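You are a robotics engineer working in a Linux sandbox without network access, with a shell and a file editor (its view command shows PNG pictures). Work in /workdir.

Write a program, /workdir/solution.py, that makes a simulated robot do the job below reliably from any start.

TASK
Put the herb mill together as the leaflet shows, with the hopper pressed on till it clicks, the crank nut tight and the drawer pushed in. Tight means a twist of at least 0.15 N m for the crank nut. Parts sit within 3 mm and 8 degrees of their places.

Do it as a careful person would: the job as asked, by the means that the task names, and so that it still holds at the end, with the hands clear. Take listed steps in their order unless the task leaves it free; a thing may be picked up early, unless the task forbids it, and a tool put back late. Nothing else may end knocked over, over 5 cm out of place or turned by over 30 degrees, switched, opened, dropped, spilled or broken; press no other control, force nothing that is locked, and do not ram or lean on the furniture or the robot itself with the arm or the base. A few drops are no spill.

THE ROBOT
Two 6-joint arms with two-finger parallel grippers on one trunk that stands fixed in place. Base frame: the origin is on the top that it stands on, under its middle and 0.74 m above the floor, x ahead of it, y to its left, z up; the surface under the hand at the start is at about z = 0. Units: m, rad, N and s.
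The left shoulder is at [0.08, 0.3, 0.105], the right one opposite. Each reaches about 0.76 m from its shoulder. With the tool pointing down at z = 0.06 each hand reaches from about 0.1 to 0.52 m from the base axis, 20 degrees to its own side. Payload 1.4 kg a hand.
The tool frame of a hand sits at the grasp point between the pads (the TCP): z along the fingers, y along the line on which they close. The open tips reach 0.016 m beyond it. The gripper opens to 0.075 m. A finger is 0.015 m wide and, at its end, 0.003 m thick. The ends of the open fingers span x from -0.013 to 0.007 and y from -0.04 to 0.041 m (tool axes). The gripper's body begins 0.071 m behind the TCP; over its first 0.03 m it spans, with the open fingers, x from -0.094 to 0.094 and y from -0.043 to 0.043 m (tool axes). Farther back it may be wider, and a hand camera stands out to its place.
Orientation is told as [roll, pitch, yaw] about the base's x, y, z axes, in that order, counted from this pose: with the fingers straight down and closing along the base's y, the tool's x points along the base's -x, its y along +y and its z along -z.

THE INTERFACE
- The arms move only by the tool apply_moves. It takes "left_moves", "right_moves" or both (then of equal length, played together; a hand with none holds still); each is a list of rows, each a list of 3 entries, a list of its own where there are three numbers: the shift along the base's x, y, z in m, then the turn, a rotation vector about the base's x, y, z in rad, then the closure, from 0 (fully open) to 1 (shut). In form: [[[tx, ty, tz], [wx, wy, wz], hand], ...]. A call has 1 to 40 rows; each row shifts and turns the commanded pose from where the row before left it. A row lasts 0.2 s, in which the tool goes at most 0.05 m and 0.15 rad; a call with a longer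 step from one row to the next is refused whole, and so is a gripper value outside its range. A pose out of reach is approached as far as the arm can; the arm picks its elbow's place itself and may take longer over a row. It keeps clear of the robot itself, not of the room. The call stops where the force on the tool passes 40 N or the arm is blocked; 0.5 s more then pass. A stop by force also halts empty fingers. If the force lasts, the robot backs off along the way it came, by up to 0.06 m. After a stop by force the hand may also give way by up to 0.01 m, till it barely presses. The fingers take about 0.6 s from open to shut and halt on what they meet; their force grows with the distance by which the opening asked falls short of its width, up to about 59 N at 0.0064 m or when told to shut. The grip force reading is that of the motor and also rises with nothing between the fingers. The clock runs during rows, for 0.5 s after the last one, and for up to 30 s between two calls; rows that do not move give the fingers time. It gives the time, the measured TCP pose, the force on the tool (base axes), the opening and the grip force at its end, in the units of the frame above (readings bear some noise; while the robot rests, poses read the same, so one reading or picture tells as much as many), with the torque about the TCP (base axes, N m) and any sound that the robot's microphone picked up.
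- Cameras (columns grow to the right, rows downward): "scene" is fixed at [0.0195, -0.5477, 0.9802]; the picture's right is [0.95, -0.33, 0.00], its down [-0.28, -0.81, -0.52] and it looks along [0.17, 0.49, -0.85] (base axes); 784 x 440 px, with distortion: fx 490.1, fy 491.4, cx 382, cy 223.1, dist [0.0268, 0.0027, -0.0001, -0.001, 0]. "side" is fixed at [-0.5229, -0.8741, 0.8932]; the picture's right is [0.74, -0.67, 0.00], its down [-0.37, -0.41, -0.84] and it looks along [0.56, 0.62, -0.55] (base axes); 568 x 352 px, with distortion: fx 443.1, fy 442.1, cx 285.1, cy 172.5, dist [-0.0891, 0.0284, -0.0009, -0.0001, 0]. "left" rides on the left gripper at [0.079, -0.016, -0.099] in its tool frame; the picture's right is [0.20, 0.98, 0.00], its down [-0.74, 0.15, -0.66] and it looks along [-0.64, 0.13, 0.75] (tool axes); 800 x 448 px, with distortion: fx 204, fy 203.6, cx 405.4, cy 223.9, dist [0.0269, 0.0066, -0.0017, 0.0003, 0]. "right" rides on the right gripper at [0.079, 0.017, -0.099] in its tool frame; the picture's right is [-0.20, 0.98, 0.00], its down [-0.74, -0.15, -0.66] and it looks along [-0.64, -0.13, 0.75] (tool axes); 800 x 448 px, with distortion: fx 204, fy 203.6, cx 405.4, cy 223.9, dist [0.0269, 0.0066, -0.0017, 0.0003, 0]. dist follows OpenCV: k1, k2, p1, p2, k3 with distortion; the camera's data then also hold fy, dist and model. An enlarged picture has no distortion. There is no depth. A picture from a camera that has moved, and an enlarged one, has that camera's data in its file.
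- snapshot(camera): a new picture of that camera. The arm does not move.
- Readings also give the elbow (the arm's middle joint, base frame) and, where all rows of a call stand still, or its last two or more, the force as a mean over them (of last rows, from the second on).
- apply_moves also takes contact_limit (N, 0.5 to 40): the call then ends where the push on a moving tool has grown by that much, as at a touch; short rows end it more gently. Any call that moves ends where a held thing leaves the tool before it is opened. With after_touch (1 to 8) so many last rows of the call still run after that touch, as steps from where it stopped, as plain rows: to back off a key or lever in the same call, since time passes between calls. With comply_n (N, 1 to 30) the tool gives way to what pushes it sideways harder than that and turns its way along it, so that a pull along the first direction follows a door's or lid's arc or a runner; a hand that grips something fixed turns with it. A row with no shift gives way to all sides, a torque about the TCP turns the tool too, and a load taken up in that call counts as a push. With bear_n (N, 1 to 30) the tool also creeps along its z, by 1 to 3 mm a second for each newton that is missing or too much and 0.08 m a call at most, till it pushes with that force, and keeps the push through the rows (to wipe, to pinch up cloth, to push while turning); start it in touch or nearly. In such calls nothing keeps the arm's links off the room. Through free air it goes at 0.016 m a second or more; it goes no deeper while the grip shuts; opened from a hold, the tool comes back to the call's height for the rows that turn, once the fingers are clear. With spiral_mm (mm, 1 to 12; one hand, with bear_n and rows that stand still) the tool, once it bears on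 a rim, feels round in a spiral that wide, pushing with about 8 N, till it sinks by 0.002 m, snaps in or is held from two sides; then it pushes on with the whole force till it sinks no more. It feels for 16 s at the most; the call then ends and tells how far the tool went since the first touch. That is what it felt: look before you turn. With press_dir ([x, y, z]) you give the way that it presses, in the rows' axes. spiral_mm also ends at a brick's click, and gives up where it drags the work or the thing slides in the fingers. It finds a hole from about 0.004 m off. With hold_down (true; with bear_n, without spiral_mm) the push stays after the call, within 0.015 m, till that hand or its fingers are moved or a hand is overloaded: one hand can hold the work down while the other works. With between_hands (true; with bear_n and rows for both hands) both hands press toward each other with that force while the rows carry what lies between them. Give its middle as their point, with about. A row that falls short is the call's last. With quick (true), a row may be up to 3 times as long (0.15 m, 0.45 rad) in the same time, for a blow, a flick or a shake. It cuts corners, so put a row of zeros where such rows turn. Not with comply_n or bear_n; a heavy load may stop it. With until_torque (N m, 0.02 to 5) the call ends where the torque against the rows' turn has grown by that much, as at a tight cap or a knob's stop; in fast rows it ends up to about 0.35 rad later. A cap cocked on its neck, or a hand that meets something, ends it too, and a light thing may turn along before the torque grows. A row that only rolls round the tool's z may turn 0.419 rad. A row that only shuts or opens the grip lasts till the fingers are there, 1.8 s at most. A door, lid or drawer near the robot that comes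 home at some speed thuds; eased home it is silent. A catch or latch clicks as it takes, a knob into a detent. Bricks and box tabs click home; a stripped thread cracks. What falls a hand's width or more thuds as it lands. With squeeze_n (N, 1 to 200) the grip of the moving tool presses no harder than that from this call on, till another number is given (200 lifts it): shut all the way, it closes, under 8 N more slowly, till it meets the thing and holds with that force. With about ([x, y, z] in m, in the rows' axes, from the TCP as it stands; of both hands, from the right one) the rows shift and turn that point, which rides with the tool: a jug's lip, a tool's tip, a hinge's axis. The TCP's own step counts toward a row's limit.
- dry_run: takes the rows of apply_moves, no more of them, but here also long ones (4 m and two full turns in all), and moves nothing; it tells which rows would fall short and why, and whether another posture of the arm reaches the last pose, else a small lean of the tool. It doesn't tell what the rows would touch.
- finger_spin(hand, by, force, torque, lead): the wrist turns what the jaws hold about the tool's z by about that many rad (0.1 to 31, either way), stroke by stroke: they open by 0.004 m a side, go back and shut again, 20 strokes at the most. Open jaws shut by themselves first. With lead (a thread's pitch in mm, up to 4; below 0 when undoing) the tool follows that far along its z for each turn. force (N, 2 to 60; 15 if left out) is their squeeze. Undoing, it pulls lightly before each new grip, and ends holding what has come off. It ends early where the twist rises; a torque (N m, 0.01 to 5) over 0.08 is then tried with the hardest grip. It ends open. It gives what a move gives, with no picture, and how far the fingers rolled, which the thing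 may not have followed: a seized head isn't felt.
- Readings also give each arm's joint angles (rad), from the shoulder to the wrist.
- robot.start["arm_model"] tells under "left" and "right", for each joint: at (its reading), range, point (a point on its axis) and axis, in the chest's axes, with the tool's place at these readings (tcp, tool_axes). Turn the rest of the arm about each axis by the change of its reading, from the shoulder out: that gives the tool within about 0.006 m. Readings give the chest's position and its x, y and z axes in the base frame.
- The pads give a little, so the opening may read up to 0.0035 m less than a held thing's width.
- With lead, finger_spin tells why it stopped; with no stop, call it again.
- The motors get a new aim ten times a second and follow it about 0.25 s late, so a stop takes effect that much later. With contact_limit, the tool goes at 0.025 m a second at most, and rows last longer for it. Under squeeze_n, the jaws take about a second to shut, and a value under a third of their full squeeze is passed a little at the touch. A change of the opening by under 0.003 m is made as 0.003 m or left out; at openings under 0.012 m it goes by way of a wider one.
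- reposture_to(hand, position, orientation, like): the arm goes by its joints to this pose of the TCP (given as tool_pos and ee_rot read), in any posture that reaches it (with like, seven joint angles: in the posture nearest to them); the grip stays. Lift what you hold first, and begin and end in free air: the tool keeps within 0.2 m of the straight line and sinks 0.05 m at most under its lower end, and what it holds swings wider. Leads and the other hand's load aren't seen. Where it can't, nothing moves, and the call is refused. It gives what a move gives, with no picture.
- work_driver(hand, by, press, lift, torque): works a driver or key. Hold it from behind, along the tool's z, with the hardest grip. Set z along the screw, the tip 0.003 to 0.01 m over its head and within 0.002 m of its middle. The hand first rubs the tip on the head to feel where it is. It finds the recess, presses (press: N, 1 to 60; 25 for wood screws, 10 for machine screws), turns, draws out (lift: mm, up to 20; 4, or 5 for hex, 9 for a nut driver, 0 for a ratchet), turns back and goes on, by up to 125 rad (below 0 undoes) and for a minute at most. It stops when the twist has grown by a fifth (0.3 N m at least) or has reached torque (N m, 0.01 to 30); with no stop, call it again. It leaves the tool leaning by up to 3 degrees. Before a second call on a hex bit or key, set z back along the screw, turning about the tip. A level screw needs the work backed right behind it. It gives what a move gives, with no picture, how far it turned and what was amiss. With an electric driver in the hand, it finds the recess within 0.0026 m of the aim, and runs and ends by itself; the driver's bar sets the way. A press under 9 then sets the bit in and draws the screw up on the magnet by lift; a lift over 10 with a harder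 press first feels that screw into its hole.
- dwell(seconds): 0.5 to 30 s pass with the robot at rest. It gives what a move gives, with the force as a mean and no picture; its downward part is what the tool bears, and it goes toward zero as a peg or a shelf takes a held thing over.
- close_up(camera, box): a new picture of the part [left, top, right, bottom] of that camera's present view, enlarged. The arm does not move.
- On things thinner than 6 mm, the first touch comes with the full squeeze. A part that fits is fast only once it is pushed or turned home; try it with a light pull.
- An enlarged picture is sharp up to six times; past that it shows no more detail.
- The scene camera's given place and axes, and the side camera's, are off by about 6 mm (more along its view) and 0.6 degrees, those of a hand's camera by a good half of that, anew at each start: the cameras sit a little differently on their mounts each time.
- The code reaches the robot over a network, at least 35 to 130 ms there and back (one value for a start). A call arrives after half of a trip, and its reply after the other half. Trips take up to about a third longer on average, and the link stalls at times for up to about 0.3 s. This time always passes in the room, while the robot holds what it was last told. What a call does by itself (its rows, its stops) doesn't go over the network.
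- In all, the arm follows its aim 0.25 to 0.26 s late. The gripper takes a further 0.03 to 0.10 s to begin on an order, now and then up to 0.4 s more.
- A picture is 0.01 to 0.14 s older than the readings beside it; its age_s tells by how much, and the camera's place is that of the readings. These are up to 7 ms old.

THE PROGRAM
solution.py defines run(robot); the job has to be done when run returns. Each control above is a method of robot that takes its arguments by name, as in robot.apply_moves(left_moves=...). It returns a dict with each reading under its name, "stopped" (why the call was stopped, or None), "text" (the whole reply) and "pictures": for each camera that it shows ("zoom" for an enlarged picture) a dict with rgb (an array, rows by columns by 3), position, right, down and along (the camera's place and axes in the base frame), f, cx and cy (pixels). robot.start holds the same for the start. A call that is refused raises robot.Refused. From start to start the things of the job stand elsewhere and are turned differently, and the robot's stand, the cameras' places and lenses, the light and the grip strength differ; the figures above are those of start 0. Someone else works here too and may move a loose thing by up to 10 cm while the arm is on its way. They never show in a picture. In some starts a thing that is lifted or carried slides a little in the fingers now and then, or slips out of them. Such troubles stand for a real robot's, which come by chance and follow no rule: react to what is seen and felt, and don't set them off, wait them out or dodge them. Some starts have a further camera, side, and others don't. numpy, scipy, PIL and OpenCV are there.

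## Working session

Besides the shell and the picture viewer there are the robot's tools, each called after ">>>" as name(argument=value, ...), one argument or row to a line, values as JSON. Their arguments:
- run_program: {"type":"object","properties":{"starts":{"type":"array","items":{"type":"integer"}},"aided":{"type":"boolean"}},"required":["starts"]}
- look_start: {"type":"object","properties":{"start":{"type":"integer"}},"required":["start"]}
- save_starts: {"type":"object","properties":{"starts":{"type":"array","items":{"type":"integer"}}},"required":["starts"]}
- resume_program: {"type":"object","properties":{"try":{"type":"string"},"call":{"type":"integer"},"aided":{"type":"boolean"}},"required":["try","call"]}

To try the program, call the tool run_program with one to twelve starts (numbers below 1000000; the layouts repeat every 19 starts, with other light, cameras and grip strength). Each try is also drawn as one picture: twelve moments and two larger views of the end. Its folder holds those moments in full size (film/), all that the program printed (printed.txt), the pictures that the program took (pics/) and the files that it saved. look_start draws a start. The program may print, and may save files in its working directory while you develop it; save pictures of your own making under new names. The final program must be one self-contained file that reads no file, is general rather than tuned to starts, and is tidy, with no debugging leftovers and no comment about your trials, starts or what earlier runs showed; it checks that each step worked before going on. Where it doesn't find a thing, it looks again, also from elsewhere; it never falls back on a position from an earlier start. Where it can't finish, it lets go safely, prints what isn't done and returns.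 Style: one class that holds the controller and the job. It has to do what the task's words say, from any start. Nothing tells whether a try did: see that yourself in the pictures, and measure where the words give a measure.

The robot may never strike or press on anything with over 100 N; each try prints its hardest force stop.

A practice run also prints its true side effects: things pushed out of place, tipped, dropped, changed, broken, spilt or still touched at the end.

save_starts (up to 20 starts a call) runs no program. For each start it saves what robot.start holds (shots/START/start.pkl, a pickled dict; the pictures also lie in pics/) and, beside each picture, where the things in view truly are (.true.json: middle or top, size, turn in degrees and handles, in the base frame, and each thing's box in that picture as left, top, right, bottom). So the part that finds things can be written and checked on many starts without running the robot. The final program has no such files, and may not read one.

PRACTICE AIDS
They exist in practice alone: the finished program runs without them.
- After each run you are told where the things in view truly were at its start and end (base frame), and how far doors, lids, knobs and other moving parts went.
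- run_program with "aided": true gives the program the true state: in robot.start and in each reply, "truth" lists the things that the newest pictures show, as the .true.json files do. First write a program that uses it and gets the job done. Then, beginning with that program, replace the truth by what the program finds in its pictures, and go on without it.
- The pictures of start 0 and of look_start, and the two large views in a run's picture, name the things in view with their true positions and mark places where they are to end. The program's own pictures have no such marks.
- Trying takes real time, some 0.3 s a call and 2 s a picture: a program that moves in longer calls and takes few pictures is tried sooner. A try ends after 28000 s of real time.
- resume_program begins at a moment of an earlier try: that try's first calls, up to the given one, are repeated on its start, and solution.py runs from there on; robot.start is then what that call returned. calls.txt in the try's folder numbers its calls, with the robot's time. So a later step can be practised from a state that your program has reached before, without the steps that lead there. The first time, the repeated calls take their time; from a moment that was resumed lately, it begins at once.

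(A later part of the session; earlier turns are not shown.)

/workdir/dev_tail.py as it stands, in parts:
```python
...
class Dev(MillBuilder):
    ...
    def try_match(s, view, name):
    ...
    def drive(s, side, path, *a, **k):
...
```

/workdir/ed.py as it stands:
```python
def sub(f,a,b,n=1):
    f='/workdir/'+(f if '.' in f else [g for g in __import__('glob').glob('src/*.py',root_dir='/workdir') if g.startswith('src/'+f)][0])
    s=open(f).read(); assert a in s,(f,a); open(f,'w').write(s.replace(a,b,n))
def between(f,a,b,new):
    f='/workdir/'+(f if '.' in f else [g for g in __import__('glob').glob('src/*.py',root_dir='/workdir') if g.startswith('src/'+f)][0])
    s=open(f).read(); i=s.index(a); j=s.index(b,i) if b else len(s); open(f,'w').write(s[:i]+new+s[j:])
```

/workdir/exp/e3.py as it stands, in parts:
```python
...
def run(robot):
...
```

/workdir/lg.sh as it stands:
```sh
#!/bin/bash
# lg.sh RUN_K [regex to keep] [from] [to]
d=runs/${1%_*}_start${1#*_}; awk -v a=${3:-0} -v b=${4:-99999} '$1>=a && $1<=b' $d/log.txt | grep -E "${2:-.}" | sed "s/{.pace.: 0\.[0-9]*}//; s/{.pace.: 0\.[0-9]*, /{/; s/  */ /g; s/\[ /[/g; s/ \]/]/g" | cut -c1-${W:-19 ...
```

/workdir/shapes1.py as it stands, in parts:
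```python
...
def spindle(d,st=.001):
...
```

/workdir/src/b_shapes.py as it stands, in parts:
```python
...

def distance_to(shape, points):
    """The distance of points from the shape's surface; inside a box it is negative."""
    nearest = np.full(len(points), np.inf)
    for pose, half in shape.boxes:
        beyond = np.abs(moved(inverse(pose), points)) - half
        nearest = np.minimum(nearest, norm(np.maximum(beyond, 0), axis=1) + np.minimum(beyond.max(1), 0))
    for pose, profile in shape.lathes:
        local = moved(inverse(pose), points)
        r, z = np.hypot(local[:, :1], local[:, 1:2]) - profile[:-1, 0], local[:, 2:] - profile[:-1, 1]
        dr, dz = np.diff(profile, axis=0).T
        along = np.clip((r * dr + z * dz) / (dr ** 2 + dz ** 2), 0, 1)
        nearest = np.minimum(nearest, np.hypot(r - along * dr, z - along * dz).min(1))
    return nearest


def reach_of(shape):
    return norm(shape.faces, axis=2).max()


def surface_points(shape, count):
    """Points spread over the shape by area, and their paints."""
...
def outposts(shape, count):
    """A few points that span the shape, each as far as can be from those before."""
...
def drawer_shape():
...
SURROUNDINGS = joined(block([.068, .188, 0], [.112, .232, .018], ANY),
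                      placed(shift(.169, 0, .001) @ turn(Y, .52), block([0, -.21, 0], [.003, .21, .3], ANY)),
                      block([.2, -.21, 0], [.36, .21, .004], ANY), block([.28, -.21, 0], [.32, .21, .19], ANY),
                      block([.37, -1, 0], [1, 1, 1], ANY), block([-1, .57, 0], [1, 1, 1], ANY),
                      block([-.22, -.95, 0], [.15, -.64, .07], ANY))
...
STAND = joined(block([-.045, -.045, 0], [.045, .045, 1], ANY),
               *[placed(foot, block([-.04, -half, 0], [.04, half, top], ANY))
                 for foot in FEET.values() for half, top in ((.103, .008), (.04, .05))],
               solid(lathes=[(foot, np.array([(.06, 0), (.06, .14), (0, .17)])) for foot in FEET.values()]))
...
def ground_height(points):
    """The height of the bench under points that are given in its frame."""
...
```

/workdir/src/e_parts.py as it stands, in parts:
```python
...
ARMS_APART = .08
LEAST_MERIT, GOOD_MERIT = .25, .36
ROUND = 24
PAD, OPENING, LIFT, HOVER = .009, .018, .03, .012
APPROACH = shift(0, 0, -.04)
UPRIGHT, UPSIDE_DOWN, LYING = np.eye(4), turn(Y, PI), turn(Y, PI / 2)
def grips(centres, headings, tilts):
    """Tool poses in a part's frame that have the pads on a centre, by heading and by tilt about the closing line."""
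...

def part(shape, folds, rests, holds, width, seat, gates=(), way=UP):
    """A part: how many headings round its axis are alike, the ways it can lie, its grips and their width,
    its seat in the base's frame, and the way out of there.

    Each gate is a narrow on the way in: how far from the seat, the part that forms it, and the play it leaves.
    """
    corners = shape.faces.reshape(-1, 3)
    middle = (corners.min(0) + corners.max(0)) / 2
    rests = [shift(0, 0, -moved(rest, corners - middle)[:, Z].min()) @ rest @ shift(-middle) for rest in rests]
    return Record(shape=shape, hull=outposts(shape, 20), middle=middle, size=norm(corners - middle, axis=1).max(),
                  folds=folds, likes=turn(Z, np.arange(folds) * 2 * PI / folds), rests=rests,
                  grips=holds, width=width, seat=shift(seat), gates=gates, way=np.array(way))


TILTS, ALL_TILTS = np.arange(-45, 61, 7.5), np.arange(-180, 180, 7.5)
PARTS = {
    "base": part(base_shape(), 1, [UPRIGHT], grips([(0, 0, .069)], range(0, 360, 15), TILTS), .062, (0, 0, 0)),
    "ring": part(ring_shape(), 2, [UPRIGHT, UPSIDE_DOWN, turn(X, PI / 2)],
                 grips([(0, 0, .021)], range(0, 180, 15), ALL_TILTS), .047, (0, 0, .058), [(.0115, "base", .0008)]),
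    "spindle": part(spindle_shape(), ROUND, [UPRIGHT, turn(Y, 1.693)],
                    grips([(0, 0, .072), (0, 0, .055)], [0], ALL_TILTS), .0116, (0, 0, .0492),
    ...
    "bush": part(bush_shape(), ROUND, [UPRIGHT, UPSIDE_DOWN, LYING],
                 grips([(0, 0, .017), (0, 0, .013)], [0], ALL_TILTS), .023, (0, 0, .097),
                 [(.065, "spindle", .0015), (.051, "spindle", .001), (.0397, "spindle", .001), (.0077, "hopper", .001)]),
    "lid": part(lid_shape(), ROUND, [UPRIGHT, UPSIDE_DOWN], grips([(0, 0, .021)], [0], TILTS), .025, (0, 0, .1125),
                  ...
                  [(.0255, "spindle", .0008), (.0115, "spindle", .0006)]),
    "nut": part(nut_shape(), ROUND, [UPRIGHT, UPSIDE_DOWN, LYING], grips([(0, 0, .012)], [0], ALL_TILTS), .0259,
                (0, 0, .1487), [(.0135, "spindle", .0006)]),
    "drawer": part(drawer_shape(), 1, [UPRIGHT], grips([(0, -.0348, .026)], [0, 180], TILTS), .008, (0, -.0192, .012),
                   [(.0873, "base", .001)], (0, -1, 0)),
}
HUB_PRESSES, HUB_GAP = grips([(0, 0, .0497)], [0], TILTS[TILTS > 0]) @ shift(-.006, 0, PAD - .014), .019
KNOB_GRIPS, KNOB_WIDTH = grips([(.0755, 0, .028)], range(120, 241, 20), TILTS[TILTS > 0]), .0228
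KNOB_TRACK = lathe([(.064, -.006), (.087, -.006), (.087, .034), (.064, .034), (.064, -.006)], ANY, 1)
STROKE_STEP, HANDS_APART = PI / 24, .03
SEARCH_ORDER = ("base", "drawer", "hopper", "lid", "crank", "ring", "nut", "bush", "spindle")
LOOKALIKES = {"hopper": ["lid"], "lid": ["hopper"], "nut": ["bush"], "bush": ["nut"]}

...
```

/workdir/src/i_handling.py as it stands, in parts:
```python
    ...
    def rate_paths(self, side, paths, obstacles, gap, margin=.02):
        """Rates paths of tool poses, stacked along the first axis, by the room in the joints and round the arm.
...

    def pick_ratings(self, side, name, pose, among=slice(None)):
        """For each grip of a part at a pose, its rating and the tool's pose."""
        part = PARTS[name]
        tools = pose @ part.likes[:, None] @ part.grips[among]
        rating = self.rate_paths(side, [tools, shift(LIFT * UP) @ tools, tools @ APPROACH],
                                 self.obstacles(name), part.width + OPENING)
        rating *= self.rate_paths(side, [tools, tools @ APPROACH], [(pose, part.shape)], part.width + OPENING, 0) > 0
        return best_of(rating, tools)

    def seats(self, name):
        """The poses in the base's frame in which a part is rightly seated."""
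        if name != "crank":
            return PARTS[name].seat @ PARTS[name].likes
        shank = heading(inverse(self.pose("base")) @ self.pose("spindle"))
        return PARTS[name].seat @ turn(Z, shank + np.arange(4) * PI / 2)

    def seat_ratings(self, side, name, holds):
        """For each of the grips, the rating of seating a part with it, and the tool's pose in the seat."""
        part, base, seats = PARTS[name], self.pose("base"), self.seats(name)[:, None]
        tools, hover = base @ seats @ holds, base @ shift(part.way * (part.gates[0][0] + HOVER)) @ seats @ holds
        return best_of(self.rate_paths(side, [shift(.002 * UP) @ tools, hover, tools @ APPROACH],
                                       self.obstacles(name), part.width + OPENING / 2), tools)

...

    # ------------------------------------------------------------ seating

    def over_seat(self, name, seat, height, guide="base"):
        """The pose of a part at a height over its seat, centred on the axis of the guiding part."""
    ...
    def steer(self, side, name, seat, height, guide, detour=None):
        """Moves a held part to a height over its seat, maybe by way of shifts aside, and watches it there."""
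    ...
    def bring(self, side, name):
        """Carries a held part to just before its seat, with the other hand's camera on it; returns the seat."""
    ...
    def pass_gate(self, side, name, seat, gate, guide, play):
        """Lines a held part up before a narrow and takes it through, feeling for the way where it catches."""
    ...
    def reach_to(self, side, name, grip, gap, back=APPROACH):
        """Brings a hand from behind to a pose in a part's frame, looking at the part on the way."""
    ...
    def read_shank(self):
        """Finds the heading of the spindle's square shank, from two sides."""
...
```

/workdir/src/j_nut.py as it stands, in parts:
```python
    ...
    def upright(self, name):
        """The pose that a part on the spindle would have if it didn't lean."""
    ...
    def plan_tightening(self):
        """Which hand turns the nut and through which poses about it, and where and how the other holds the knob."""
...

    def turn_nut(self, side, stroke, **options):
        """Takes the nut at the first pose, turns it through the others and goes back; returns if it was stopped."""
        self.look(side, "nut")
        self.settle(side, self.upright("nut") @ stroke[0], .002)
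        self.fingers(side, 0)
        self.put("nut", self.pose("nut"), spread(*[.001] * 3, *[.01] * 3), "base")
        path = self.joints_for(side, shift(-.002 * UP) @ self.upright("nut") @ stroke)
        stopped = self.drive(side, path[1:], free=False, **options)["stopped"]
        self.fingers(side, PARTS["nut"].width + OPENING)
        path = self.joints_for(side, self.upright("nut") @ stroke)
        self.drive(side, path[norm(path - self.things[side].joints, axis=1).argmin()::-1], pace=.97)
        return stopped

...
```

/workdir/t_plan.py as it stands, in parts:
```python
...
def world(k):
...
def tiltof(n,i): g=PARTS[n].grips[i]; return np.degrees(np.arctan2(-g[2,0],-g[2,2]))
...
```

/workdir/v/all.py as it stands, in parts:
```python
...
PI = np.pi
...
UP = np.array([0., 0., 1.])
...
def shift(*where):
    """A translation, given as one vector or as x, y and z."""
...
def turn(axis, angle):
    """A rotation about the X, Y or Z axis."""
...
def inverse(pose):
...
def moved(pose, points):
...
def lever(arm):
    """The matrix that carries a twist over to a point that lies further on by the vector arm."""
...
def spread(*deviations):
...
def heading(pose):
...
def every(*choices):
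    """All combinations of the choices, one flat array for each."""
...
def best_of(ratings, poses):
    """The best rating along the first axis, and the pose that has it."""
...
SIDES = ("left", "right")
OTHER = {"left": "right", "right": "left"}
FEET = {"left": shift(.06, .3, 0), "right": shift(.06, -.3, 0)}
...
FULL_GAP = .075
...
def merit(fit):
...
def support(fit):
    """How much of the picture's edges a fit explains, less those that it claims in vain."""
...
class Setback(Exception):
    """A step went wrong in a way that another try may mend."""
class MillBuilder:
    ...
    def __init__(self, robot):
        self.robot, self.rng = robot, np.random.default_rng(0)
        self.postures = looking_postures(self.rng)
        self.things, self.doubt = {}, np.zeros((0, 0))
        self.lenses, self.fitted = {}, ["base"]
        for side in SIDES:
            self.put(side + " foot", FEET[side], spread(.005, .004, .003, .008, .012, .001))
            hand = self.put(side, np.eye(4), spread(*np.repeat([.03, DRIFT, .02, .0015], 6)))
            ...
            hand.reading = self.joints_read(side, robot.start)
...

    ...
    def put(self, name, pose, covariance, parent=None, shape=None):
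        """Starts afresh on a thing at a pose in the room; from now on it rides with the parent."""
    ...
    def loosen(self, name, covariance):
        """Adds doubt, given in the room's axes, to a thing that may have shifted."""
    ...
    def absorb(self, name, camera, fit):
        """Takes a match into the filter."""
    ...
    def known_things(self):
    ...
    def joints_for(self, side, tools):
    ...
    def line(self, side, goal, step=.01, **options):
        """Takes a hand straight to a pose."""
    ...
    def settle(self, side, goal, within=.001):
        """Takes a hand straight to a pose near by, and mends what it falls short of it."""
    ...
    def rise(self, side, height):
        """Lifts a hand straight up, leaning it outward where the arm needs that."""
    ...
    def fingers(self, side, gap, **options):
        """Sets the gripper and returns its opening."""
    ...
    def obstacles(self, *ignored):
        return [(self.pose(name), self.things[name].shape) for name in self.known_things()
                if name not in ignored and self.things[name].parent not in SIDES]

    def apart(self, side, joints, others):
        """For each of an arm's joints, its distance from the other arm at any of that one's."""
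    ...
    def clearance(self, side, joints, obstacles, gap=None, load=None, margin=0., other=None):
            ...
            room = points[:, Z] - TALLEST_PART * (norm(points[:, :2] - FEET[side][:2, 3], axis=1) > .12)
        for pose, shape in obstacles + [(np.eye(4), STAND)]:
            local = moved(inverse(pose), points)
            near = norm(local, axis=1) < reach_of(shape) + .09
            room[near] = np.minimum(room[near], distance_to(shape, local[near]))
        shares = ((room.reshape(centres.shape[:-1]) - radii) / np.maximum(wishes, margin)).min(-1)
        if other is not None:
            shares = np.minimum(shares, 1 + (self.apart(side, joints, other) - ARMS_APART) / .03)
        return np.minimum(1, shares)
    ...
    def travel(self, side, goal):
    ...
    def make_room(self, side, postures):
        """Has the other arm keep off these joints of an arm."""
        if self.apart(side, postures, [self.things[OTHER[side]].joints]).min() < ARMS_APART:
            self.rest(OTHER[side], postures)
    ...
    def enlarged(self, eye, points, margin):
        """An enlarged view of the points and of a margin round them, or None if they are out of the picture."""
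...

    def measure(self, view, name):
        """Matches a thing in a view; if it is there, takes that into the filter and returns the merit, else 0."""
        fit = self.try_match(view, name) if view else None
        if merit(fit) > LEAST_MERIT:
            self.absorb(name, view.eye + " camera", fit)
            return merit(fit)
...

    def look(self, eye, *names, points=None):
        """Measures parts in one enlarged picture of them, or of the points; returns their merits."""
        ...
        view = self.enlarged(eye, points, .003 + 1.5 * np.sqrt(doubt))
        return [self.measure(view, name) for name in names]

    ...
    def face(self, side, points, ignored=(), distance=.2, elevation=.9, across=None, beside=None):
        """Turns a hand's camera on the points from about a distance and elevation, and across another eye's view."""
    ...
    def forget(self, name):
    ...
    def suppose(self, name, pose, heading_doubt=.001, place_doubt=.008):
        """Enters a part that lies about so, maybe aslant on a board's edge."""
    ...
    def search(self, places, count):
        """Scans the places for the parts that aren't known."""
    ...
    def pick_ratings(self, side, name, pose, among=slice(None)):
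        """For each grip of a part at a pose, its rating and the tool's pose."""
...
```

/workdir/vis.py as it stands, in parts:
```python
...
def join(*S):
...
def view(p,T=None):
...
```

>>> resume_program(
  try="038_start0",
  call=513,
  aided=true,
)

```text
start 0: the program ran to its end; ended at 989 s after 159 calls; force stops 0; side effects: mill crank is still touched; picture: runs/039_start0/film.png
truly, at the start (base frame, m): mill base middle [0.356, -0.025, 0.035], turned -60.0 degrees; ring burr middle [0.2, 0.041, 0.012], turned -126.0 degrees; burr spindle middle [0.13, 0.167, 0.056], turned 5.0 degrees; bearing bush middle [0.327, -0.212, 0.018], turned -63.0 degrees; hopper lid middle [0.378, -0.376, 0.019], turned 75.0 degrees; mill crank middle [0.145, -0.132, 0.017], turned 58.0 degrees; mill drawer middle [0.37, 0.364, 0.027], turned 150.0 degrees; mill hopper middle [0.253, 0.221, 0.038], turned -71.0 degrees; crank nut middle [0.293, -0.415, 0.015], turned -161.0 degrees; parts board middle [0.316, 0.277, 0.009], turned -90.0 degrees; parts board middle [0.318, -0.303, 0.004], turned -90.0 degrees; leaflet middle [0.578, -0.012, 0.133], turned -90.0 degrees
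truly, at the end (base frame, m): mill base middle [0.356, -0.025, 0.035], turned -60.0 degrees; burr spindle middle [0.365, -0.018, 0.107], turned -165.0 degrees; hopper lid middle [0.365, -0.018, 0.124], turned 142.0 degrees; mill crank middle [0.4, -0.007, 0.155], turned 17.0 degrees; mill drawer middle [0.37, 0.364, 0.027], turned 150.0 degrees; mill hopper middle [0.366, -0.019, 0.088], turned -105.0 degrees; crank nut middle [0.363, -0.017, 0.156], turned 78.0 degrees; leaflet middle [0.578, -0.012, 0.133], turned -90.0 degrees; parts board middle [0.318, -0.303, 0.004], turned -90.0 degrees; parts board middle [0.316, 0.277, 0.009], turned -90.0 degrees
```

```bash
cd /workdir; W=260 ./lg.sh 039_0 'PLAN|WATCH|REPLY|END' | tail -24; cat runs/039_start0/printed.txt | tail
```

```text
 586 796.2 END stroke h 3.0 [(0.158, -64.0, 1), (0.152, 32.0, 3)] B [1.8 1.5 -0.2] dq [3.7 1.5 -2.1 -0.4 -3.1 -0.4] th -0.005 tau 0.17 F [0.1 0.1 -0.1] M [8. 3. 10.]
 592 812.5 END stroke h 2.8 [(0.157, -174.0, 1), (0.152, 32.0, 3)] B [1.7 1.3 0.] dq [3.2 1.5 -2.9 0.4 -3.2 1.1] th -0.003 tau 0.18 F [-0.3 -0.6 -0.6] M [2. 1. 7.]
 598 828.2 END stroke h 2.5 [(0.157, 79.0, 1), (0.152, 32.0, 3)] B [1.3 1.3 -0.1] dq [3.5 -0.2 0.7 -1.9 -0.8 1.1] th -0.006 tau 0.11 F [0.5 0. 0.7] M [2. 6. 14.]
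 604 843.9 END stroke h 2.3 [(0.157, -33.0, 1), (0.151, 32.0, 3)] B [1.6 1.6 -0.3] dq [3.7 -0.3 0.9 -2.7 -3.6 -1.8] th -0.007 tau 0.14 F [2.5 -0.4 1.] M [5. 2. 11.]
 610 860.0 END stroke h 2.0 [(0.156, -144.0, 1), (0.151, 32.0, 3)] B [1.4 1.7 -0.2] dq [3.7 -0.7 1.1 -1.5 -3.2 0.] th -0.010 tau 0.14 F [1.1 0.3 1.4] M [10. 4. 8.]
 616 875.7 END stroke h 1.7 [(0.156, 110.0, 1), (0.151, 31.0, 3)] B [1.3 1.2 0.] dq [3.5 -1.3 2.6 -4.5 -0.5 -0.8] th -0.005 tau 0.18 F [0.1 -0.6 0.9] M [6. 8. 8.]
 625 894.9 END stroke h 1.5 [(0.156, -4.0, 1), (0.152, 31.0, 3)] B [3.3 0.9 0.7] dq [3.9 1. -1.8 -9. -2.9 -1.3] th 0.012 tau 0.21 F [0.9 0.2 0.7] M [-1. 3. 11.]
 631 911.2 END stroke h 1.2 [(0.156, -115.0, 1), (0.152, 31.0, 2)] B [1.5 0.7 0.6] dq [3.1 2.3 -4.7 1.4 1.8 4.1] th 0.002 tau 0.32 F [1.4 -0.2 1.] M [-4. -2. 14.]
 637 929.7 END stroke h 1.1 [(0.155, 136.0, 1), (0.152, 30.0, 1)] B [0.9 -0.3 0.6] dq [0.6 1.1 -2.4 -1.2 2.2 6.2] th 0.009 tau 0.10 F [0.8 0.1 1.6] M [-4. 1. 17.]
 643 942.8 REPLY ['stopped in row 12 (right hand): the torque grew by the amount asked; the commanded pose is now the measured one']
 643 942.8 END stroke h 0.8 [(0.155, 95.0, 1), (0.153, 28.0, 2)] B [0.1 -1.3 1.] dq [-0.7 1. -2.2 -0.9 7.5 10.5] th 0.016 tau 0.14 F [0.2 0.2 -0.1] M [0. 5. 11.]
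 650 952.2 REPLY ['stopped in row 4 (right hand): the torque grew by the amount asked; the commanded pose is now the measured one']
 650 952.2 END stroke h 0.6 [(0.155, 94.0, 2), (0.153, 27.0, 2)] B [0.3 -0.2 0.2] dq [-0.1 0. -0.3 -0.2 0.9 7.6] th 0.004 tau 0.06 F [-0.4 0.3 0.5] M [5. 19. 3.]
 652 955.3 END after 0.3 h 0.6 [(0.155, 94.0, 2), (0.153, 27.0, 2)] B [0.4 -0.1 0.2] dq [0. -0.7 0.9 -1.8 0.4 7.] th 0.004 tau 0.06 F [0.8 -0.3 0.9] M [-7. -3. -9.]
 655 958.8 REPLY ['stopped in row 6 (right hand): the torque grew by the amount asked; the commanded pose is now the measured one']
 655 958.8 END stroke h 0.4 [(0.156, 89.0, 2), (0.154, 24.0, 2)] B [1.5 -2.6 1.6] dq [-3.4 -0.5 -0.3 -13.1 2.4 10.1] th 0.041 tau 0.09 F [-2.1 -1. 0.] M [5. 17. -11.]
 657 962.1 END after 0.5 h 0.4 [(0.155, 89.0, 2), (0.153, 24.0, 2)] B [1.5 -2.7 1.4] dq [-3.7 -0.5 0.5 -14.1 2.3 9.8] th 0.042 tau 0.10 F [-0.3 -0.4 -0.5] M [-5. -4. -7.]
 660 966.6 REPLY ['stopped in row 8 (right hand): the torque grew by the amount asked; the commanded pose is now the measured one']
 660 966.6 END stroke h 0.3 [(0.155, 82.0, 2), (0.155, 21.0, 3)] B [0.3 -3.9 1.9] dq [-4.4 -0.1 0.9 -13.9 11.3 11.4] th 0.050 tau 0.12 F [-1.4 0.4 -1.4] M [15. 19. 14.]
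 662 970.2 END after 0.5 h 0.3 [(0.155, 85.0, 2), (0.154, 21.0, 2)] B [0. -4. 1.5] dq [-4.8 2.4 -2.1 -9.3 11.7 12.1] th 0.050 tau 0.13 F [0.2 -0.2 -1.5] M [-5. -4. -5.]
 665 976.3 END stroke h 0.2 [(0.156, 75.0, 2), (0.155, 17.0, 3)] B [1. -5. 2.] dq [-7.5 1.6 -2.1 -16.2 6.4 14.9] th 0.068 tau 0.15 F [1.4 -3.1 -1.8] M [-12. -15. 63.]
 667 980.1 END after 0.8 h 0.2 [(0.156, 80.0, 2), (0.155, 18.0, 3)] B [1. -4. 0.6] dq [-7.5 -0.6 3.9 -21.3 -2.5 -2.4] th 0.056 tau 0.19 F [-0.2 -0.9 -0.8] M [-7. 0. -5.]
 670 985.4 END stroke h 0.2 [(0.156, 73.0, 2), (0.155, 16.0, 3)] B [0.6 -1.6 1.1] dq [-0.5 1.4 -1.7 -4.4 8.5 12.1] th 0.023 tau 0.12 F [-0.2 -3.7 -1.5] M [-12. -19. 63.]
 672 989.2 END after 1.2 h 0.2 [(0.156, 78.0, 2), (0.155, 17.0, 3)] B [0.6 -0.6 0.] dq [-0.6 1.3 -0.8 -3.3 0.2 0.3] th 0.010 tau 0.03 F [0.1 -1.7 -0.8] M [-6. -7. -7.]
```

```bash
cd /workdir
python3 - <<'E'
from ed import *
# ---- parts
between('e','def part(','TILTS, ALL_TILTS','''def part(shape, folds, rests, holds, width, seat, gates=(), way=UP, release=-.003, leeway=0.):
    """A part: how many headings round its axis are alike, the ways it can lie, its grips and their width,
    its seat in the base's frame, and the way out of there.

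    Each gate is a narrow on the way in: how far from the seat, the part that forms it, and the play it leaves.
    The part is let go at release from its seat, and may be set down on the bench askew by its leeway.
    """
    corners = shape.faces.reshape(-1, 3)
    middle = (corners.min(0) + corners.max(0)) / 2
    return Record(shape=shape, hull=outposts(shape, 20), middle=middle, size=norm(corners - middle, axis=1).max(),
                  folds=folds, likes=turn(Z, np.arange(folds) * 2 * PI / folds),
                  rests=[grounded(shape, rest @ shift(-middle)) for rest in rests], grips=holds, width=width,
                  seat=shift(seat), gates=gates, way=np.array(way), release=release, leeway=leeway)


def grounded(shape, pose):
    return shift(0, 0, -moved(pose, shape.faces.reshape(-1, 3))[:, Z].min()) @ pose


''')
sub('e','''(0, 0, .058), [(.0115, "base", .0008)]),''','''(0, 0, .058), [(.0115, "base", .0008)],
                 leeway=.26),''')
sub('e','''(.0077, "hopper", .001)]),''','''(.0077, "hopper", .001)],
                 leeway=.26),''')
sub('e','''[(.0135, "spindle", .0006)]),''','''[(.0135, "spindle", .0006)], release=.001, leeway=.26),''')
between('e','    "drawer": part','HUB_PRESSES','''    "drawer": part(drawer_shape(), 1, [UPRIGHT], grips([(x, -.0348, .029) for x in (-.024, .024)], [0, 180], TILTS), .008,
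                   (0, -.0192, .0115), [(.0873, "base", .001)], (0, -1, 0), release=.05),
}
DRAWER_PUSHES = (grips([(0, -.061, .018)], range(0, 360, 15), range(-30, 46, 15))[:, None] @ shift(PAD * UP)
                 @ turn(X, np.radians([-30, -15, 0, 15, 30])) @ shift(-PAD * UP)).reshape(-1, 4, 4)
''')
sub('e',"TILTS[TILTS > 0]), .0228","TILTS[TILTS > 0]), .0215")
sub('e',"STROKE_STEP, HANDS_APART = PI / 24, .03","STROKE_STEP, PITCH, HANDS_APART = PI / 24, .001, .03")
sub('e','LOOKALIKES =','SHORT_ANGLES = np.radians([0] + [sign * angle for angle in range(15, 181, 15) for sign in (1, -1)])\nLOOKALIKES =')
# ---- state / motion
sub('f','self.lenses, self.fitted = {}, ["base"]','self.lenses, self.fitted, self.arms_apart = {}, ["base"], ARMS_APART')
sub('g','(self.apart(side, joints, other) - ARMS_APART)','(self.apart(side, joints, other) - self.arms_apart)')
sub('g','.min() < ARMS_APART:','.min() < self.arms_apart:')
# ---- looking
sub('h','''    def measure(self, view, name):''','''    def measure(self, view, name, least=LEAST_MERIT):''')
sub('h','''        if merit(fit) > LEAST_MERIT:
            self.absorb(name, view.eye''','''        if merit(fit) > least:
            self.absorb(name, view.eye''')
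sub('h','def look(self, eye, *names, points=None):','def look(self, eye, *names, points=None, least=LEAST_MERIT):')
sub('h','return [self.measure(view, name) for name in names]','return [self.measure(view, name, least) for name in names]')
E
cat > /tmp/tm.py <<'E'
import sys; sys.path.insert(0,'/workdir')
from t_plan import *
b=world(5)
for n in ('bush','spindle','drawer','hopper'):
    for rest in PARTS[n].rests:
        t=time.time(); r=b.pick_ratings('right',n,shift(.25,-.15,.008)@rest)[0]; print(n,'%.3f'%(time.time()-t),(r>0).sum(),np.unique([round(tiltof(n,i)) for i in np.flatnonzero(r)]))
import cProfile; cProfile.run("b.pick_ratings('right','bush',shift(.25,-.15,.008)@PARTS['bush'].rests[0])",'/tmp/p'); import pstats; pstats.Stats('/tmp/p').sort_stats('cumtime').print_stats(12)
E
python3 /tmp/tm.py | cut -c1-150
```

```text
bush 0.347 26 [-45 -37 -30 -22 -15  -7   0   8  15  23  30  38  45]
bush 0.213 3 [-180 -172  172]
bush 0.147 28 [-128 -120 -112 -105   68   75   83   90   98  105  113  120  128  135]
spindle 0.366 38 [-75 -68 -60 -52 -45 -37 -30 -22 -15  -7   0   8  15  23  30  38  45  53  60  68]
spindle 0.146 21 [ 68  75  83  90  98 105 113 120 128 135 142]
drawer 0.024 0 []
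hopper 0.327 24 [-22 -15  -7   0   8  15  23  30  38  45  53  60]
hopper 0.233 0 []
hopper 0.138 5 [53 60 68]
Sat Dec 26 07:44:00 2026    /tmp/p

         8798 function calls (8747 primitive calls) in 0.383 seconds

   Ordered by: cumulative time
   List reduced from 97 to 12 due to restriction <12>

   ncalls  tottime  percall  cumtime  percall filename:lineno(function)
        1    0.000    0.000    0.383    0.383 {built-in method builtins.exec}
        1    0.000    0.000    0.383    0.383 <string>:1(<module>)
        1    0.001    0.001    0.382    0.382 /workdir/v/all.py:1496(pick_ratings)
        2    0.001    0.000    0.381    0.191 /workdir/v/all.py:1480(rate_paths)
        5    0.011    0.002    0.372    0.074 /workdir/v/all.py:1181(clearance)
       34    0.098    0.003    0.312    0.009 /workdir/v/all.py:272(distance_to)
      392    0.182    0.000    0.182    0.000 {method 'reduce' of 'numpy.ufunc' objects}
      147    0.000    0.000    0.094    0.001 {method 'max' of 'numpy.ndarray' objects}
      244    0.054    0.000    0.054    0.000 /workdir/v/all.py:51(moved)
       60    0.000    0.000    0.033    0.001 {method 'min' of 'numpy.ndarray' objects}
```

```bash
cd /workdir; python3 - <<'E'
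from ed import *
between('b','def distance_to','def reach_of','''def distance_to(shape, points):
    """The distance of points from the shape's surface; inside a box it is negative."""
    nearest, columns = np.full(len(points), np.inf), np.vstack([points.T, np.ones(len(points))])
    for pose, half in shape.boxes:
        beyond = np.abs(inverse(pose)[:3] @ columns) - half[:, None]
        nearest = np.minimum(nearest, norm(np.maximum(beyond, 0), axis=0) + np.minimum(beyond.max(0), 0))
    for pose, profile in shape.lathes:
        x, y, z = inverse(pose)[:3] @ columns
        r, z = np.sqrt(x * x + y * y) - profile[:-1, :1], z - profile[:-1, 1:]
        dr, dz = np.diff(profile, axis=0).T[..., None]
        along = np.clip((r * dr + z * dz) / (dr ** 2 + dz ** 2), 0, 1)
        nearest = np.minimum(nearest, np.sqrt(((r - along * dr) ** 2 + (z - along * dz) ** 2).min(0)))
    return nearest


''')
sub('b','''def reach_of(shape):
    return norm(shape.faces, axis=2).max()


''','')
sub('g','''            near = norm(local, axis=1) < reach_of(shape) + .09
''','''            near = np.einsum("ij,ij->i", local, local) < (np.abs(shape.faces).max() * 1.2 + .09) ** 2
''')
sub('g','''        for pose, shape in obstacles + [(np.eye(4), STAND)]:
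''','''        for pose, shape in obstacles:
''')
sub('g','''        return [(self.pose(name), self.things[name].shape) for name in self.known_things()
                if name not in ignored and self.things[name].parent not in SIDES]''','''        return [(self.pose(name), self.things[name].shape) for name in self.known_things()
                if name not in ignored and self.things[name].parent not in SIDES] + [(np.eye(4), STAND)]''')
sub('e','grips([(0, 0, .017), (0, 0, .013)], [0], ALL_TILTS)','grips([(0, 0, z) for z in (.017, .013, .007)], [0], ALL_TILTS)')
sub('e','grips([(0, 0, .012)], [0], ALL_TILTS)','grips([(0, 0, .012), (0, 0, .003)], [0], ALL_TILTS)')
E
python3 /tmp/tm.py | cut -c1-150 | head -32
```

```text
bush 0.173 33 [-45 -37 -30 -22 -15  -7   0   8  15  23  30  38  45]
bush 0.141 15 [-180 -172 -165 -158 -150 -142 -135  142  150  158  165  172]
bush 0.076 42 [-128 -120 -112 -105   68   75   83   90   98  105  113  120  128  135]
spindle 0.095 38 [-75 -68 -60 -52 -45 -37 -30 -22 -15  -7   0   8  15  23  30  38  45  53  60  68]
spindle 0.047 21 [ 68  75  83  90  98 105 113 120 128 135 142]
drawer 0.012 0 []
hopper 0.092 24 [-22 -15  -7   0   8  15  23  30  38  45  53  60]
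hopper 0.076 0 []
hopper 0.047 5 [53 60 68]
Sat Dec 26 07:44:40 2026    /tmp/p

         8241 function calls (8190 primitive calls) in 0.190 seconds

   Ordered by: cumulative time
   List reduced from 103 to 12 due to restriction <12>

   ncalls  tottime  percall  cumtime  percall filename:lineno(function)
        1    0.000    0.000    0.190    0.190 {built-in method builtins.exec}
        1    0.000    0.000    0.190    0.190 <string>:1(<module>)
        1    0.002    0.002    0.190    0.190 /workdir/v/all.py:1492(pick_ratings)
        2    0.001    0.001    0.187    0.094 /workdir/v/all.py:1476(rate_paths)
        5    0.019    0.004    0.174    0.035 /workdir/v/all.py:1177(clearance)
       32    0.078    0.002    0.106    0.003 /workdir/v/all.py:272(distance_to)
       79    0.027    0.000    0.027    0.000 /workdir/v/all.py:51(moved)
        5    0.003    0.001    0.015    0.003 /workdir/v/all.py:1149(balls)
        2    0.004    0.002    0.011    0.006 /workdir/v/all.py:1051(joints_for)
       32    0.010    0.000    0.010    0.000 {built-in method numpy._core._multiarray_umath.c_einsum}
```

```bash
cd /workdir; python3 - <<'E'
from ed import *
between('i','    def pick_ratings','    def seats','''    def pick_ratings(self, side, name, pose, holds):
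        """For each of the grips on a part at a pose, its rating and the tool's pose."""
        part = PARTS[name]
        tools = pose @ part.likes[:, None] @ holds
        rating = self.rate_paths(side, [tools, shift(LIFT * UP) @ tools, tools @ APPROACH],
                                 self.obstacles(name), part.width + OPENING)
        good = rating > 0
        rating[good] *= self.rate_paths(side, [tools[good], tools[good] @ APPROACH], [(pose, part.shape)],
                                        part.width + OPENING, 0) > 0
        return best_of(rating, tools)

''')
between('i','    def seat_ratings','    # ------------------------------------------------------------ seating','''    def seat_ratings(self, side, name, holds, base=None, obstacles=None):
        """For each of the grips, the rating of seating a part with it, and the tool's pose in the seat."""
        part, base = PARTS[name], self.pose("base") if base is None else base
        tools, last, hover = (base @ shift(part.way * height) @ self.seats(name)[:, None] @ holds
                              for height in (0, max(.002, part.release), part.gates[0][0] + HOVER))
        return best_of(self.rate_paths(side, [last, hover, last @ APPROACH], obstacles or self.obstacles(name),
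                                       part.width + OPENING / 2), tools)

    def free_spots(self, name):
        """Level places for a part, those first that are roomy and well within the hands' reach."""
        x, y = every(np.arange(-.24, .12, .02), np.arange(-.44, .45, .02))
        around = (PARTS[name].size + .012) * np.array([(1, 0, 0), (0, 1, 0), (-1, 0, 0), (0, -1, 0)])
        heights = ground_height(np.c_[x, y, 0 * x] + around[:, None])
        spots = moved(self.pose("bench"), np.c_[x, y, heights[0]][np.ptp(heights, axis=0) == 0])
        others = self.obstacles(name, "bench") + [(self.pose("bench"), SURROUNDINGS)]
        room = np.min([distance_to(shape, moved(inverse(pose), spots)) for pose, shape in others], 0) - PARTS[name].size
        reaches = cdist(spots, [foot[:3, 3] for foot in FEET.values()])
        rating = np.minimum(room, .09) - 3 * ((reaches.min(1) - .32) ** 2 + np.maximum(0, reaches.max(1) - .42) ** 2)
        rating[room < .025] = -np.inf
        while rating.max() > -np.inf:
            yield (spot := spots[rating.argmax()])
            rating[norm(spots - spot, axis=1) < .09] = -np.inf

    def layings(self, name, spot):
        """The ways to lay a part on a spot: each pose that it comes to rest in, with those to let it go in."""
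        part = PARTS[name]
        for rest in part.rests:
            drops = np.array([grounded(part.shape, turn(Y, lean) @ rest) for lean in {0, part.leeway, -part.leeway}])
            for frame in shift(spot) @ turn(Z, np.arange(12) * PI / 6):
                yield frame @ rest, frame @ drops

    def plan(self, name):
        """The hand and the tool's pose to pick a part with, and where to lay it down if it can't go straight on.

        Where no single laying lets it be seated afterwards, one that turns it more upright will do.
        """
        part, pose = PARTS[name], self.pose(name)
        picks = {side: self.pick_ratings(side, name, pose, part.grips) for side in SIDES}
        seating = {side: self.seat_ratings(side, name, part.grips)[0] for side in SIDES}
        best = (0, None, None, None)

        def offer(side, ratings, tools, goal):
            return max(best, (ratings.max(), side, tools[ratings.argmax()], goal), key=lambda choice: choice[0])

        for side in SIDES:
            best = offer(side, picks[side][0] * seating[side], picks[side][1], None)
        for spot, _ in zip(self.free_spots(name), range(8)):
            if best[0] > FAIR_RATING * (1 if best[3] is None else .3):
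                break
            for rest, drops in self.layings(name, spot):
                onward = max([.02 * (rest[Z, Z] - pose[Z, Z] - .5)]
                             + [(self.pick_ratings(side, name, rest, part.grips[ratings > 0])[0] * ratings[ratings > 0]).max()
                                for side, ratings in seating.items() if ratings.any()])
                for side, (ratings, tools) in picks.items():
                    for drop in drops if ratings.any() and .5 * onward > best[0] else ():
                        laying = self.pick_ratings(side, name, drop, part.grips[ratings > 0])[0]
                        best = offer(side, .5 * onward * laying * ratings[ratings > 0], tools[ratings > 0], (rest, drop))
        if not best[0]:
            raise Setback(f"no hand can get the {name} to its seat")
        return best[1:]

    # ------------------------------------------------------------ picking and letting go

    def pick(self, side, name, tool):
        """Takes a part with the tool at about that pose, and lifts it."""
        self.reach_to(side, name, inverse(self.pose(name)) @ tool, PARTS[name].width + OPENING)
        self.fingers(side, 0)
        self.put(name, self.pose(name), spread(*[.001] * 3, *[.03] * 3), side)
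        self.line(side, shift(LIFT * UP) @ self.pose(side), pace=.4)
        self.check_hold(side, name)

    def may_have_slid(self, side, name, amount):
        """Adds the doubt that a held part has slid along the pads or turned between them."""
        axes = np.kron(np.eye(2), self.pose(side)[:3, :3])
        carry = lever(self.pose(name)[:3, 3] - moved(self.pose(side), PAD * UP)) @ axes
        self.loosen(name, carry @ spread(1, .1, 1, 4, 20, 4) @ carry.T * amount ** 2)

    def check_hold(self, side, name):
        """Finds a held part anew in the fingers."""
        for amount in (.004, .012) if self.things[side].gap > EMPTY_GAP else ():
            self.may_have_slid(side, name, amount)
            if self.look(side, name, least=GOOD_MERIT)[0]:
                if abs(self.things[side].gap - PARTS[name].width + .0005) < .0025:
                    return
                break
        raise Setback(f"the {name} isn't well in the hand")

    def let_go(self, side, name, parent=None):
        """Opens a hand a little and draws it back from the part."""
        self.fingers(side, PARTS[name].width + OPENING / 2)
        self.put(name, self.pose(name), spread(.001, .001, .002, .04, .04, .02), parent)
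        self.line(side, self.pose(side) @ APPROACH, pace=.4)

    def lay_down(self, side, name, rest, drop):
        """Sets a held part on the bench at the drop's pose, and finds it again about where it should come to rest."""
        grip = inverse(self.things[name].pose)
        rating, tools = self.pick_ratings(side, name, drop, grip[None])
        if not rating[0]:
            raise Setback(f"the {name} can't be laid down with this grip")
        drop = tools[0] @ inverse(grip)
        self.travel(side, self.joints_for(side, shift(LIFT * UP) @ tools[0]))
        self.check_hold(side, name)
        for height in (.006, -.003):
            self.line(side, shift(height * UP) @ drop @ inverse(self.things[name].pose), pace=.3, free=height > 0)
        self.let_go(side, name)
        self.suppose(name, rest, .1)
        if not self.look(side, name, least=GOOD_MERIT)[0]:
            self.forget(name)

''')
open('src/i_handling.py','a').write('''
    def insert(self, side, name):
        """Takes a held part through its gates to its seat, and lets it go."""
        part, seat = PARTS[name], self.bring(side, name)
        for gate in part.gates:
            self.pass_gate(side, name, seat, *gate)
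        self.steer(side, name, seat, part.release, part.gates[-1][1])
        self.let_go(side, name, "base")
        self.fitted.append(name)
        for eye in SIDES:
            self.look(eye, "base", name)

    def rate_drawer_pushes(self, side, base, obstacles, height):
        """The best rating, and that tool pose in the drawer's frame, for pushing it home from so far out."""
        part = PARTS["drawer"]
        home, out, before = (base @ shift(part.way * distance) @ part.seat for distance in (0, height, height + .01))
        paths = [home @ DRAWER_PUSHES, before @ DRAWER_PUSHES, before @ DRAWER_PUSHES @ APPROACH]
        ratings = self.rate_paths(side, paths, obstacles, 0) * self.rate_paths(side, paths[1:], [(out, part.shape)], 0, 0) ** .3
        return ratings.max(), DRAWER_PUSHES[ratings.argmax()]

    def push_drawer(self):
        """Pushes the drawer home by its knob, with the fingers shut."""
        part = PARTS["drawer"]
        height = self.height("drawer", part.seat)
        choices = {side: self.rate_drawer_pushes(side, self.pose("base"), self.obstacles("drawer"), height) for side in SIDES}
        side = max(SIDES, key=lambda side: choices[side][0])
        rating, push = choices[side]
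        if not rating:
            raise Setback("no hand can push the drawer")
        self.reach_to(side, "drawer", shift(.01 * part.way) @ push, 0)
        for beyond in (.004, .008, .012):
            self.line(side, self.over_seat("drawer", part.seat, -beyond) @ push, pace=.3, free=False)
            self.line(side, self.over_seat("drawer", part.seat, .012) @ push, pace=.3, free=False)
            self.put("drawer", self.over_seat("drawer", part.seat, 0), spread(*[.003] * 3, *[.02] * 3), "base")
            if all(self.look(side, "base", "drawer")) and self.height("drawer", part.seat) < .0015:
                break
        self.line(side, self.pose(side) @ APPROACH)
''')
sub('e','PAD, OPENING, LIFT, HOVER =','FAIR_RATING, EMPTY_GAP = .1, .001\nPAD, OPENING, LIFT, HOVER =')
between('j','    def turn_nut',None,'''    def turn_nut(self, side, stroke, pace=.97, **options):
        """Takes the nut at the first pose, turns it through the others and goes back; returns if it was stopped."""
        if not self.look(side, "nut")[0]:
            raise Setback("the nut isn't where it was")
        self.settle(side, self.upright("nut") @ stroke[0], .0025)
        if abs(self.fingers(side, 0) - PARTS["nut"].width + .0005) > .002:
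            raise Setback("the fingers missed the nut")
        self.put("nut", self.pose("nut"), spread(*[.001] * 3, *[.01] * 3), "base")
        path = self.joints_for(side, shift(-.002 * UP) @ self.upright("nut") @ stroke)
        stopped = self.drive(side, path[1:], pace, free=False, **options)["stopped"]
        self.fingers(side, PARTS["nut"].width + OPENING)
        path = self.joints_for(side, self.upright("nut") @ stroke)
        self.drive(side, path[norm(path - self.things[side].joints, axis=1).argmin()::-1], pace=.97)
        return stopped

    def find_crank(self, side):
        """Finds which way the crank points on the spindle."""
        def trial(pose):
            self.put("crank", pose, spread(.001, .001, .001, .05, .05, .15), "base")
            return support(self.try_match(view, "crank"))

        poses = self.upright("crank") @ turn(Z, np.arange(0, 2 * PI, .35))
        if view := self.enlarged(side, moved(poses, [.085, 0, .015]), .015):
            trial(max(poses, key=trial))
        if not self.measure(view, "crank", GOOD_MERIT):
            raise Setback("the crank doesn't show")

    def wind_crank(self, side, stroke, angle, within):
        """Turns the nut, and the crank along with it, till that stands at an angle to the base."""
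        for _ in range(12):
            self.find_crank(side)
            left = (heading(inverse(self.pose("base")) @ self.pose("crank")) - angle + within) % (2 * PI) - within
            if left < within:
                return
            self.turn_nut(side, stroke[:max(1, int(left / STROKE_STEP + .3)) + 1], pace=.75)
        raise Setback("the crank doesn't come round")

    def tighten_nut(self):
        """Screws the nut down with one hand while the other holds the crank, and leaves that as the leaflet shows."""
        side, stroke, angle, hold = self.plan_tightening()
        other, nut = OTHER[side], PARTS["nut"]
        self.rest(other)
        self.reach_to(side, "nut", inverse(self.pose("nut")) @ self.upright("nut") @ stroke[0], nut.width + OPENING)
        self.wind_crank(side, stroke, angle, .12)
        self.arms_apart = HANDS_APART / 2
        self.reach_to(other, "crank", inverse(self.pose("crank")) @ self.upright("crank") @ hold, KNOB_WIDTH + OPENING)
        self.fingers(other, 0)
        for _ in range(round(10 * 2 * PI / STROKE_STEP / len(stroke))):
            if abs(self.things[other].gap - KNOB_WIDTH) > .004:
                raise Setback("the fingers missed the crank's knob")
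            near = self.height("nut", nut.seat) < .0025
            if not self.turn_nut(side, stroke, .75 if near else .97, until_torque=SNUG_TWIST):
                self.things["nut"].pose[Z, 3] -= PITCH * len(stroke) * STROKE_STEP / 2 / PI
            elif near and self.turn_nut(side, stroke[:8], .4, until_torque=TIGHT_TWIST):
                break
        else:
            raise Setback("the nut doesn't get tight")
        self.fingers(other, KNOB_WIDTH + OPENING)
        self.line(other, self.pose(other) @ APPROACH)
        self.rest(other)
        self.arms_apart = ARMS_APART
        self.wind_crank(side, stroke, 0, .1)
        self.line(side, self.pose(side) @ APPROACH)
''')
sub('e','HANDS_APART = PI / 24, .001, .03','HANDS_APART = PI / 24, .001, .03\nSNUG_TWIST, TIGHT_TWIST = .3, .4')
open('src/k_job.py','w').write('''
    # ------------------------------------------------------------ the job

    def drawer_rating(self, base):
        """How well the hands could put the drawer into the finished mill, were its base at that pose."""
        mill = [(base @ PARTS[name].seat, PARTS[name].shape) for name in ("base", "hopper", "lid", "crank")]
        obstacles, drawer = self.obstacles(*PARTS) + mill, PARTS["drawer"]
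        return min(max(self.seat_ratings(side, "drawer", drawer.grips, base, obstacles)[0].max() for side in SIDES),
                   max(self.rate_drawer_pushes(side, base, obstacles, drawer.release)[0] for side in SIDES))

    def swivel_base(self, angle):
        """Turns the base on the table by its collar, by up to about the angle."""
        for arc in (np.linspace(0, angle * share, 6) for share in (1, .6, .3)):
            tools = (self.pose("base") @ turn(Z, arc))[:, None] @ PARTS["base"].grips
            paths = [*tools, tools[0] @ APPROACH, tools[-1] @ APPROACH]
            ratings = np.array([self.rate_paths(side, paths, self.obstacles("base"), FULL_GAP) for side in SIDES])
            if ratings.max() > FAIR_RATING:
                break
        else:
            raise Setback("no hand can turn the base")
        which, k = np.unravel_index(ratings.argmax(), ratings.shape)
        side, grip = SIDES[which], PARTS["base"].grips[k]
        self.reach_to(side, "base", grip, FULL_GAP)
        self.fingers(side, 0)
        start, tool = self.pose("base"), self.pose(side)
        self.drive(side, self.joints_for(side, start @ turn(Z, arc[1:]) @ grip), pace=.4, free=False)
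        self.line(side, self.pose(side) @ turn(Z, np.sign(angle) * .002), free=False)
        end = self.pose(side) @ inverse(tool) @ start
        self.fingers(side, FULL_GAP)
        self.suppose("base", shift(end[:3, 3] * [1, 1, 0]) @ turn(Z, heading(end)), .1)
        self.line(side, self.pose(side) @ APPROACH, free=False)
        points = moved(self.pose("base"), PARTS["base"].hull)
        if not (self.look(side, "base")[0] and self.face(side, points, ["base"]) and self.look(side, "base")[0]):
            self.forget("base")

    def set_up_base(self):
        """Where the drawer's opening faces away from the hands, turns the base as little as will do."""
        for _ in range(6):
            self.find_parts()
            angle = next((angle for angle in SHORT_ANGLES
                          if self.drawer_rating(self.pose("base") @ turn(Z, angle)) > FAIR_RATING * (1 + 2 * bool(angle))), 0)
            if not angle:
                return
            self.swivel_base(np.clip(angle * 1.1, -1.2, 1.2))
        raise Setback("the base doesn't turn")

    def find_parts(self):
        """Looks for the parts that aren't known: round where each was last seen, then over the whole bench."""
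        x, y = every(np.arange(-.22, .34, .06), np.arange(-.48, .49, .06))
        bench = moved(self.pose("bench"), np.c_[x, y, 0 * x][(x < .17) | (np.abs(y) > .2)])
        for wide in (False, True, True, True):
            missing = [name for name in PARTS if name not in self.known_things()]
            if not missing:
                return
            for side in SIDES:
                self.rise(side, .19)
                self.rest(side)
            if wide or any(name not in self.things for name in missing):
                self.search(bench, 8)
            else:
                self.search(bench[cdist(bench, [self.pose(name)[:3, 3] * [1, 1, 0] for name in missing]).min(1) < .15], 3)
        if missing := [name for name in PARTS if name not in self.known_things()]:
            raise Setback("there is no sign of the " + " or the ".join(missing))

    def fit(self, name):
        """Gets a part from where it lies to its seat."""
        for _ in range(4):
            self.find_parts()
            if name == "crank":
                self.read_shank()
            side, tool, laying = self.plan(name)
            self.pick(side, name, tool)
            if laying is None:
                return self.insert(side, name)
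            self.lay_down(side, name, *laying)
        raise Setback(f"the {name} doesn't get to lie within reach")
''')
E
cat > t_plan2.py <<'E'
from t_plan import *
for k in map(int,sys.argv[1:]):
    b=world(k); t0=time.time(); out=''
    rs=[(a,b.drawer_rating(b.pose('base')@turn(Z,a))) for a in SHORT_ANGLES[:13]]
    a=next((a for a,r in rs if r>FAIR_RATING*(1+2*bool(a))),0); out+='yaw %d r0 %.2f turn %d |'%(np.degrees(heading(b.pose('base'))),rs[0][1],np.degrees(a)); b.put('base',b.pose('base')@turn(Z,a),np.eye(6)*1e-8)
    for n in list(PARTS)[1:]:
        s=''
        try:
          for _ in range(4):
            side,tool,lay=b.plan(n); g=inverse(b.pose(n))@tool; s+=' %s%.0f'%(side[0],np.degrees(np.arccos(-tool[2,2])))
            if lay is None: break
            s+='>(%.2f,%.2f)z%+.0f'%(*lay[0][:2,3],lay[0][2,2]); b.put(n,lay[0],np.eye(6)*1e-8)
        except Setback as e: s+=' FAIL'
        out+=n[:3]+s+'|'; b.put(n,b.pose('base')@b.seats(n)[0],np.eye(6)*1e-8,'base')
    print(k,out,'%.0fs'%(time.time()-t0),flush=True)
E
(OMP_NUM_THREADS=1 python3 t_plan2.py $(seq 0 2 18) > /tmp/a.txt 2>&1 &  OMP_NUM_THREADS=1 python3 t_plan2.py $(seq 1 2 18) > /tmp/b.txt 2>&1; wait); sort -n /tmp/a.txt /tmp/b.txt
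```

```text
0 yaw -59 r0 0.89 turn 0 |rin r15|spi r30|hop r38|bus l38|lid r30|cra l30|nut r30|dra FAIL| 4s
1 yaw -107 r0 0.92 turn 0 |rin r15|spi l38|hop r45|bus r38|lid r24|cra r23>(0.14,-0.03)z+1 r30|nut r30|dra FAIL| 4s
2 yaw 36 r0 0.89 turn 0 |rin l15|spi l15|hop l30|bus r15>(0.16,0.01)z+0 r30|lid l23|cra r30|nut r30|dra FAIL| 5s
3 yaw 2 r0 0.89 turn 0 |rin l15|spi l15|hop l30|bus l38|lid l29|cra l23|nut l38|dra FAIL| 3s
4 yaw -22 r0 0.89 turn 0 |rin l11|spi r23|hop l38|bus r30|lid r30|cra r30|nut r30|dra FAIL| 3s
5 yaw 94 r0 0.80 turn 0 |rin l15|spi l23|hop l28|bus r30>(0.32,0.17)z+0 l23|lid r30|cra r23>(0.11,-0.11)z+1 r30|nut l30|dra FAIL| 9s
6 yaw -114 r0 0.89 turn 0 |rin l15|spi l23|hop l28|bus r38|lid r30|cra r30|nut r30|dra FAIL| 4s
7 yaw 52 r0 0.88 turn 0 |rin l15|spi r30|hop l38|bus r23|lid r21|cra r11|nut r30|dra FAIL| 3s
8 yaw 127 r0 0.88 turn 0 |rin l15|spi r23|hop l30|bus r30|lid l23|cra r30|nut r30|dra FAIL| 3s
9 yaw 159 r0 0.89 turn 0 |rin l15|spi l15|hop l30|bus l38|lid r45|cra l30|nut l30|dra FAIL| 3s
10 yaw -165 r0 0.89 turn 0 |rin r15|spi FAIL|hop l38|bus r38|lid r23|cra r23|nut r30|dra FAIL| 13s
11 yaw -91 r0 0.90 turn 0 |rin l15|spi l23|hop l38|bus r38|lid l30|cra r38|nut r30|dra FAIL| 3s
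12 yaw -18 r0 0.89 turn 0 |rin l15|spi l23|hop l30|bus r38>(0.29,-0.12)z+0 r30|lid r30|cra l30|nut l38|dra FAIL| 7s
13 yaw -88 r0 0.87 turn 0 |rin l15|spi l15|hop l30|bus l38|lid l23|cra r15>(0.25,0.08)z+1 l23|nut l30|dra FAIL| 3s
14 yaw 61 r0 0.85 turn 0 |rin l23|spi l38>(0.19,0.02)z-0 r37|hop l30|bus r38|lid r34|cra r15>(0.18,-0.06)z+1 l23|nut r30|dra FAIL| 5s
15 yaw 146 r0 0.89 turn 0 |rin l3|spi l15|hop l30|bus l38|lid r30|cra l38|nut r30|dra FAIL| 2s
16 yaw 74 r0 0.41 turn 0 |rin l15|spi l15|hop l30|bus r38|lid r38|cra r38|nut r38|dra FAIL| 2s
17 yaw 77 r0 0.40 turn 0 |rin l15|spi l23|hop l30|bus r38|lid l30|cra r32|nut l30|dra FAIL| 2s
18 yaw 103 r0 0.36 turn 0 |rin l15|spi l15|hop l30|bus l38|lid l37|cra r38|nut l38|dra FAIL| 2s
```

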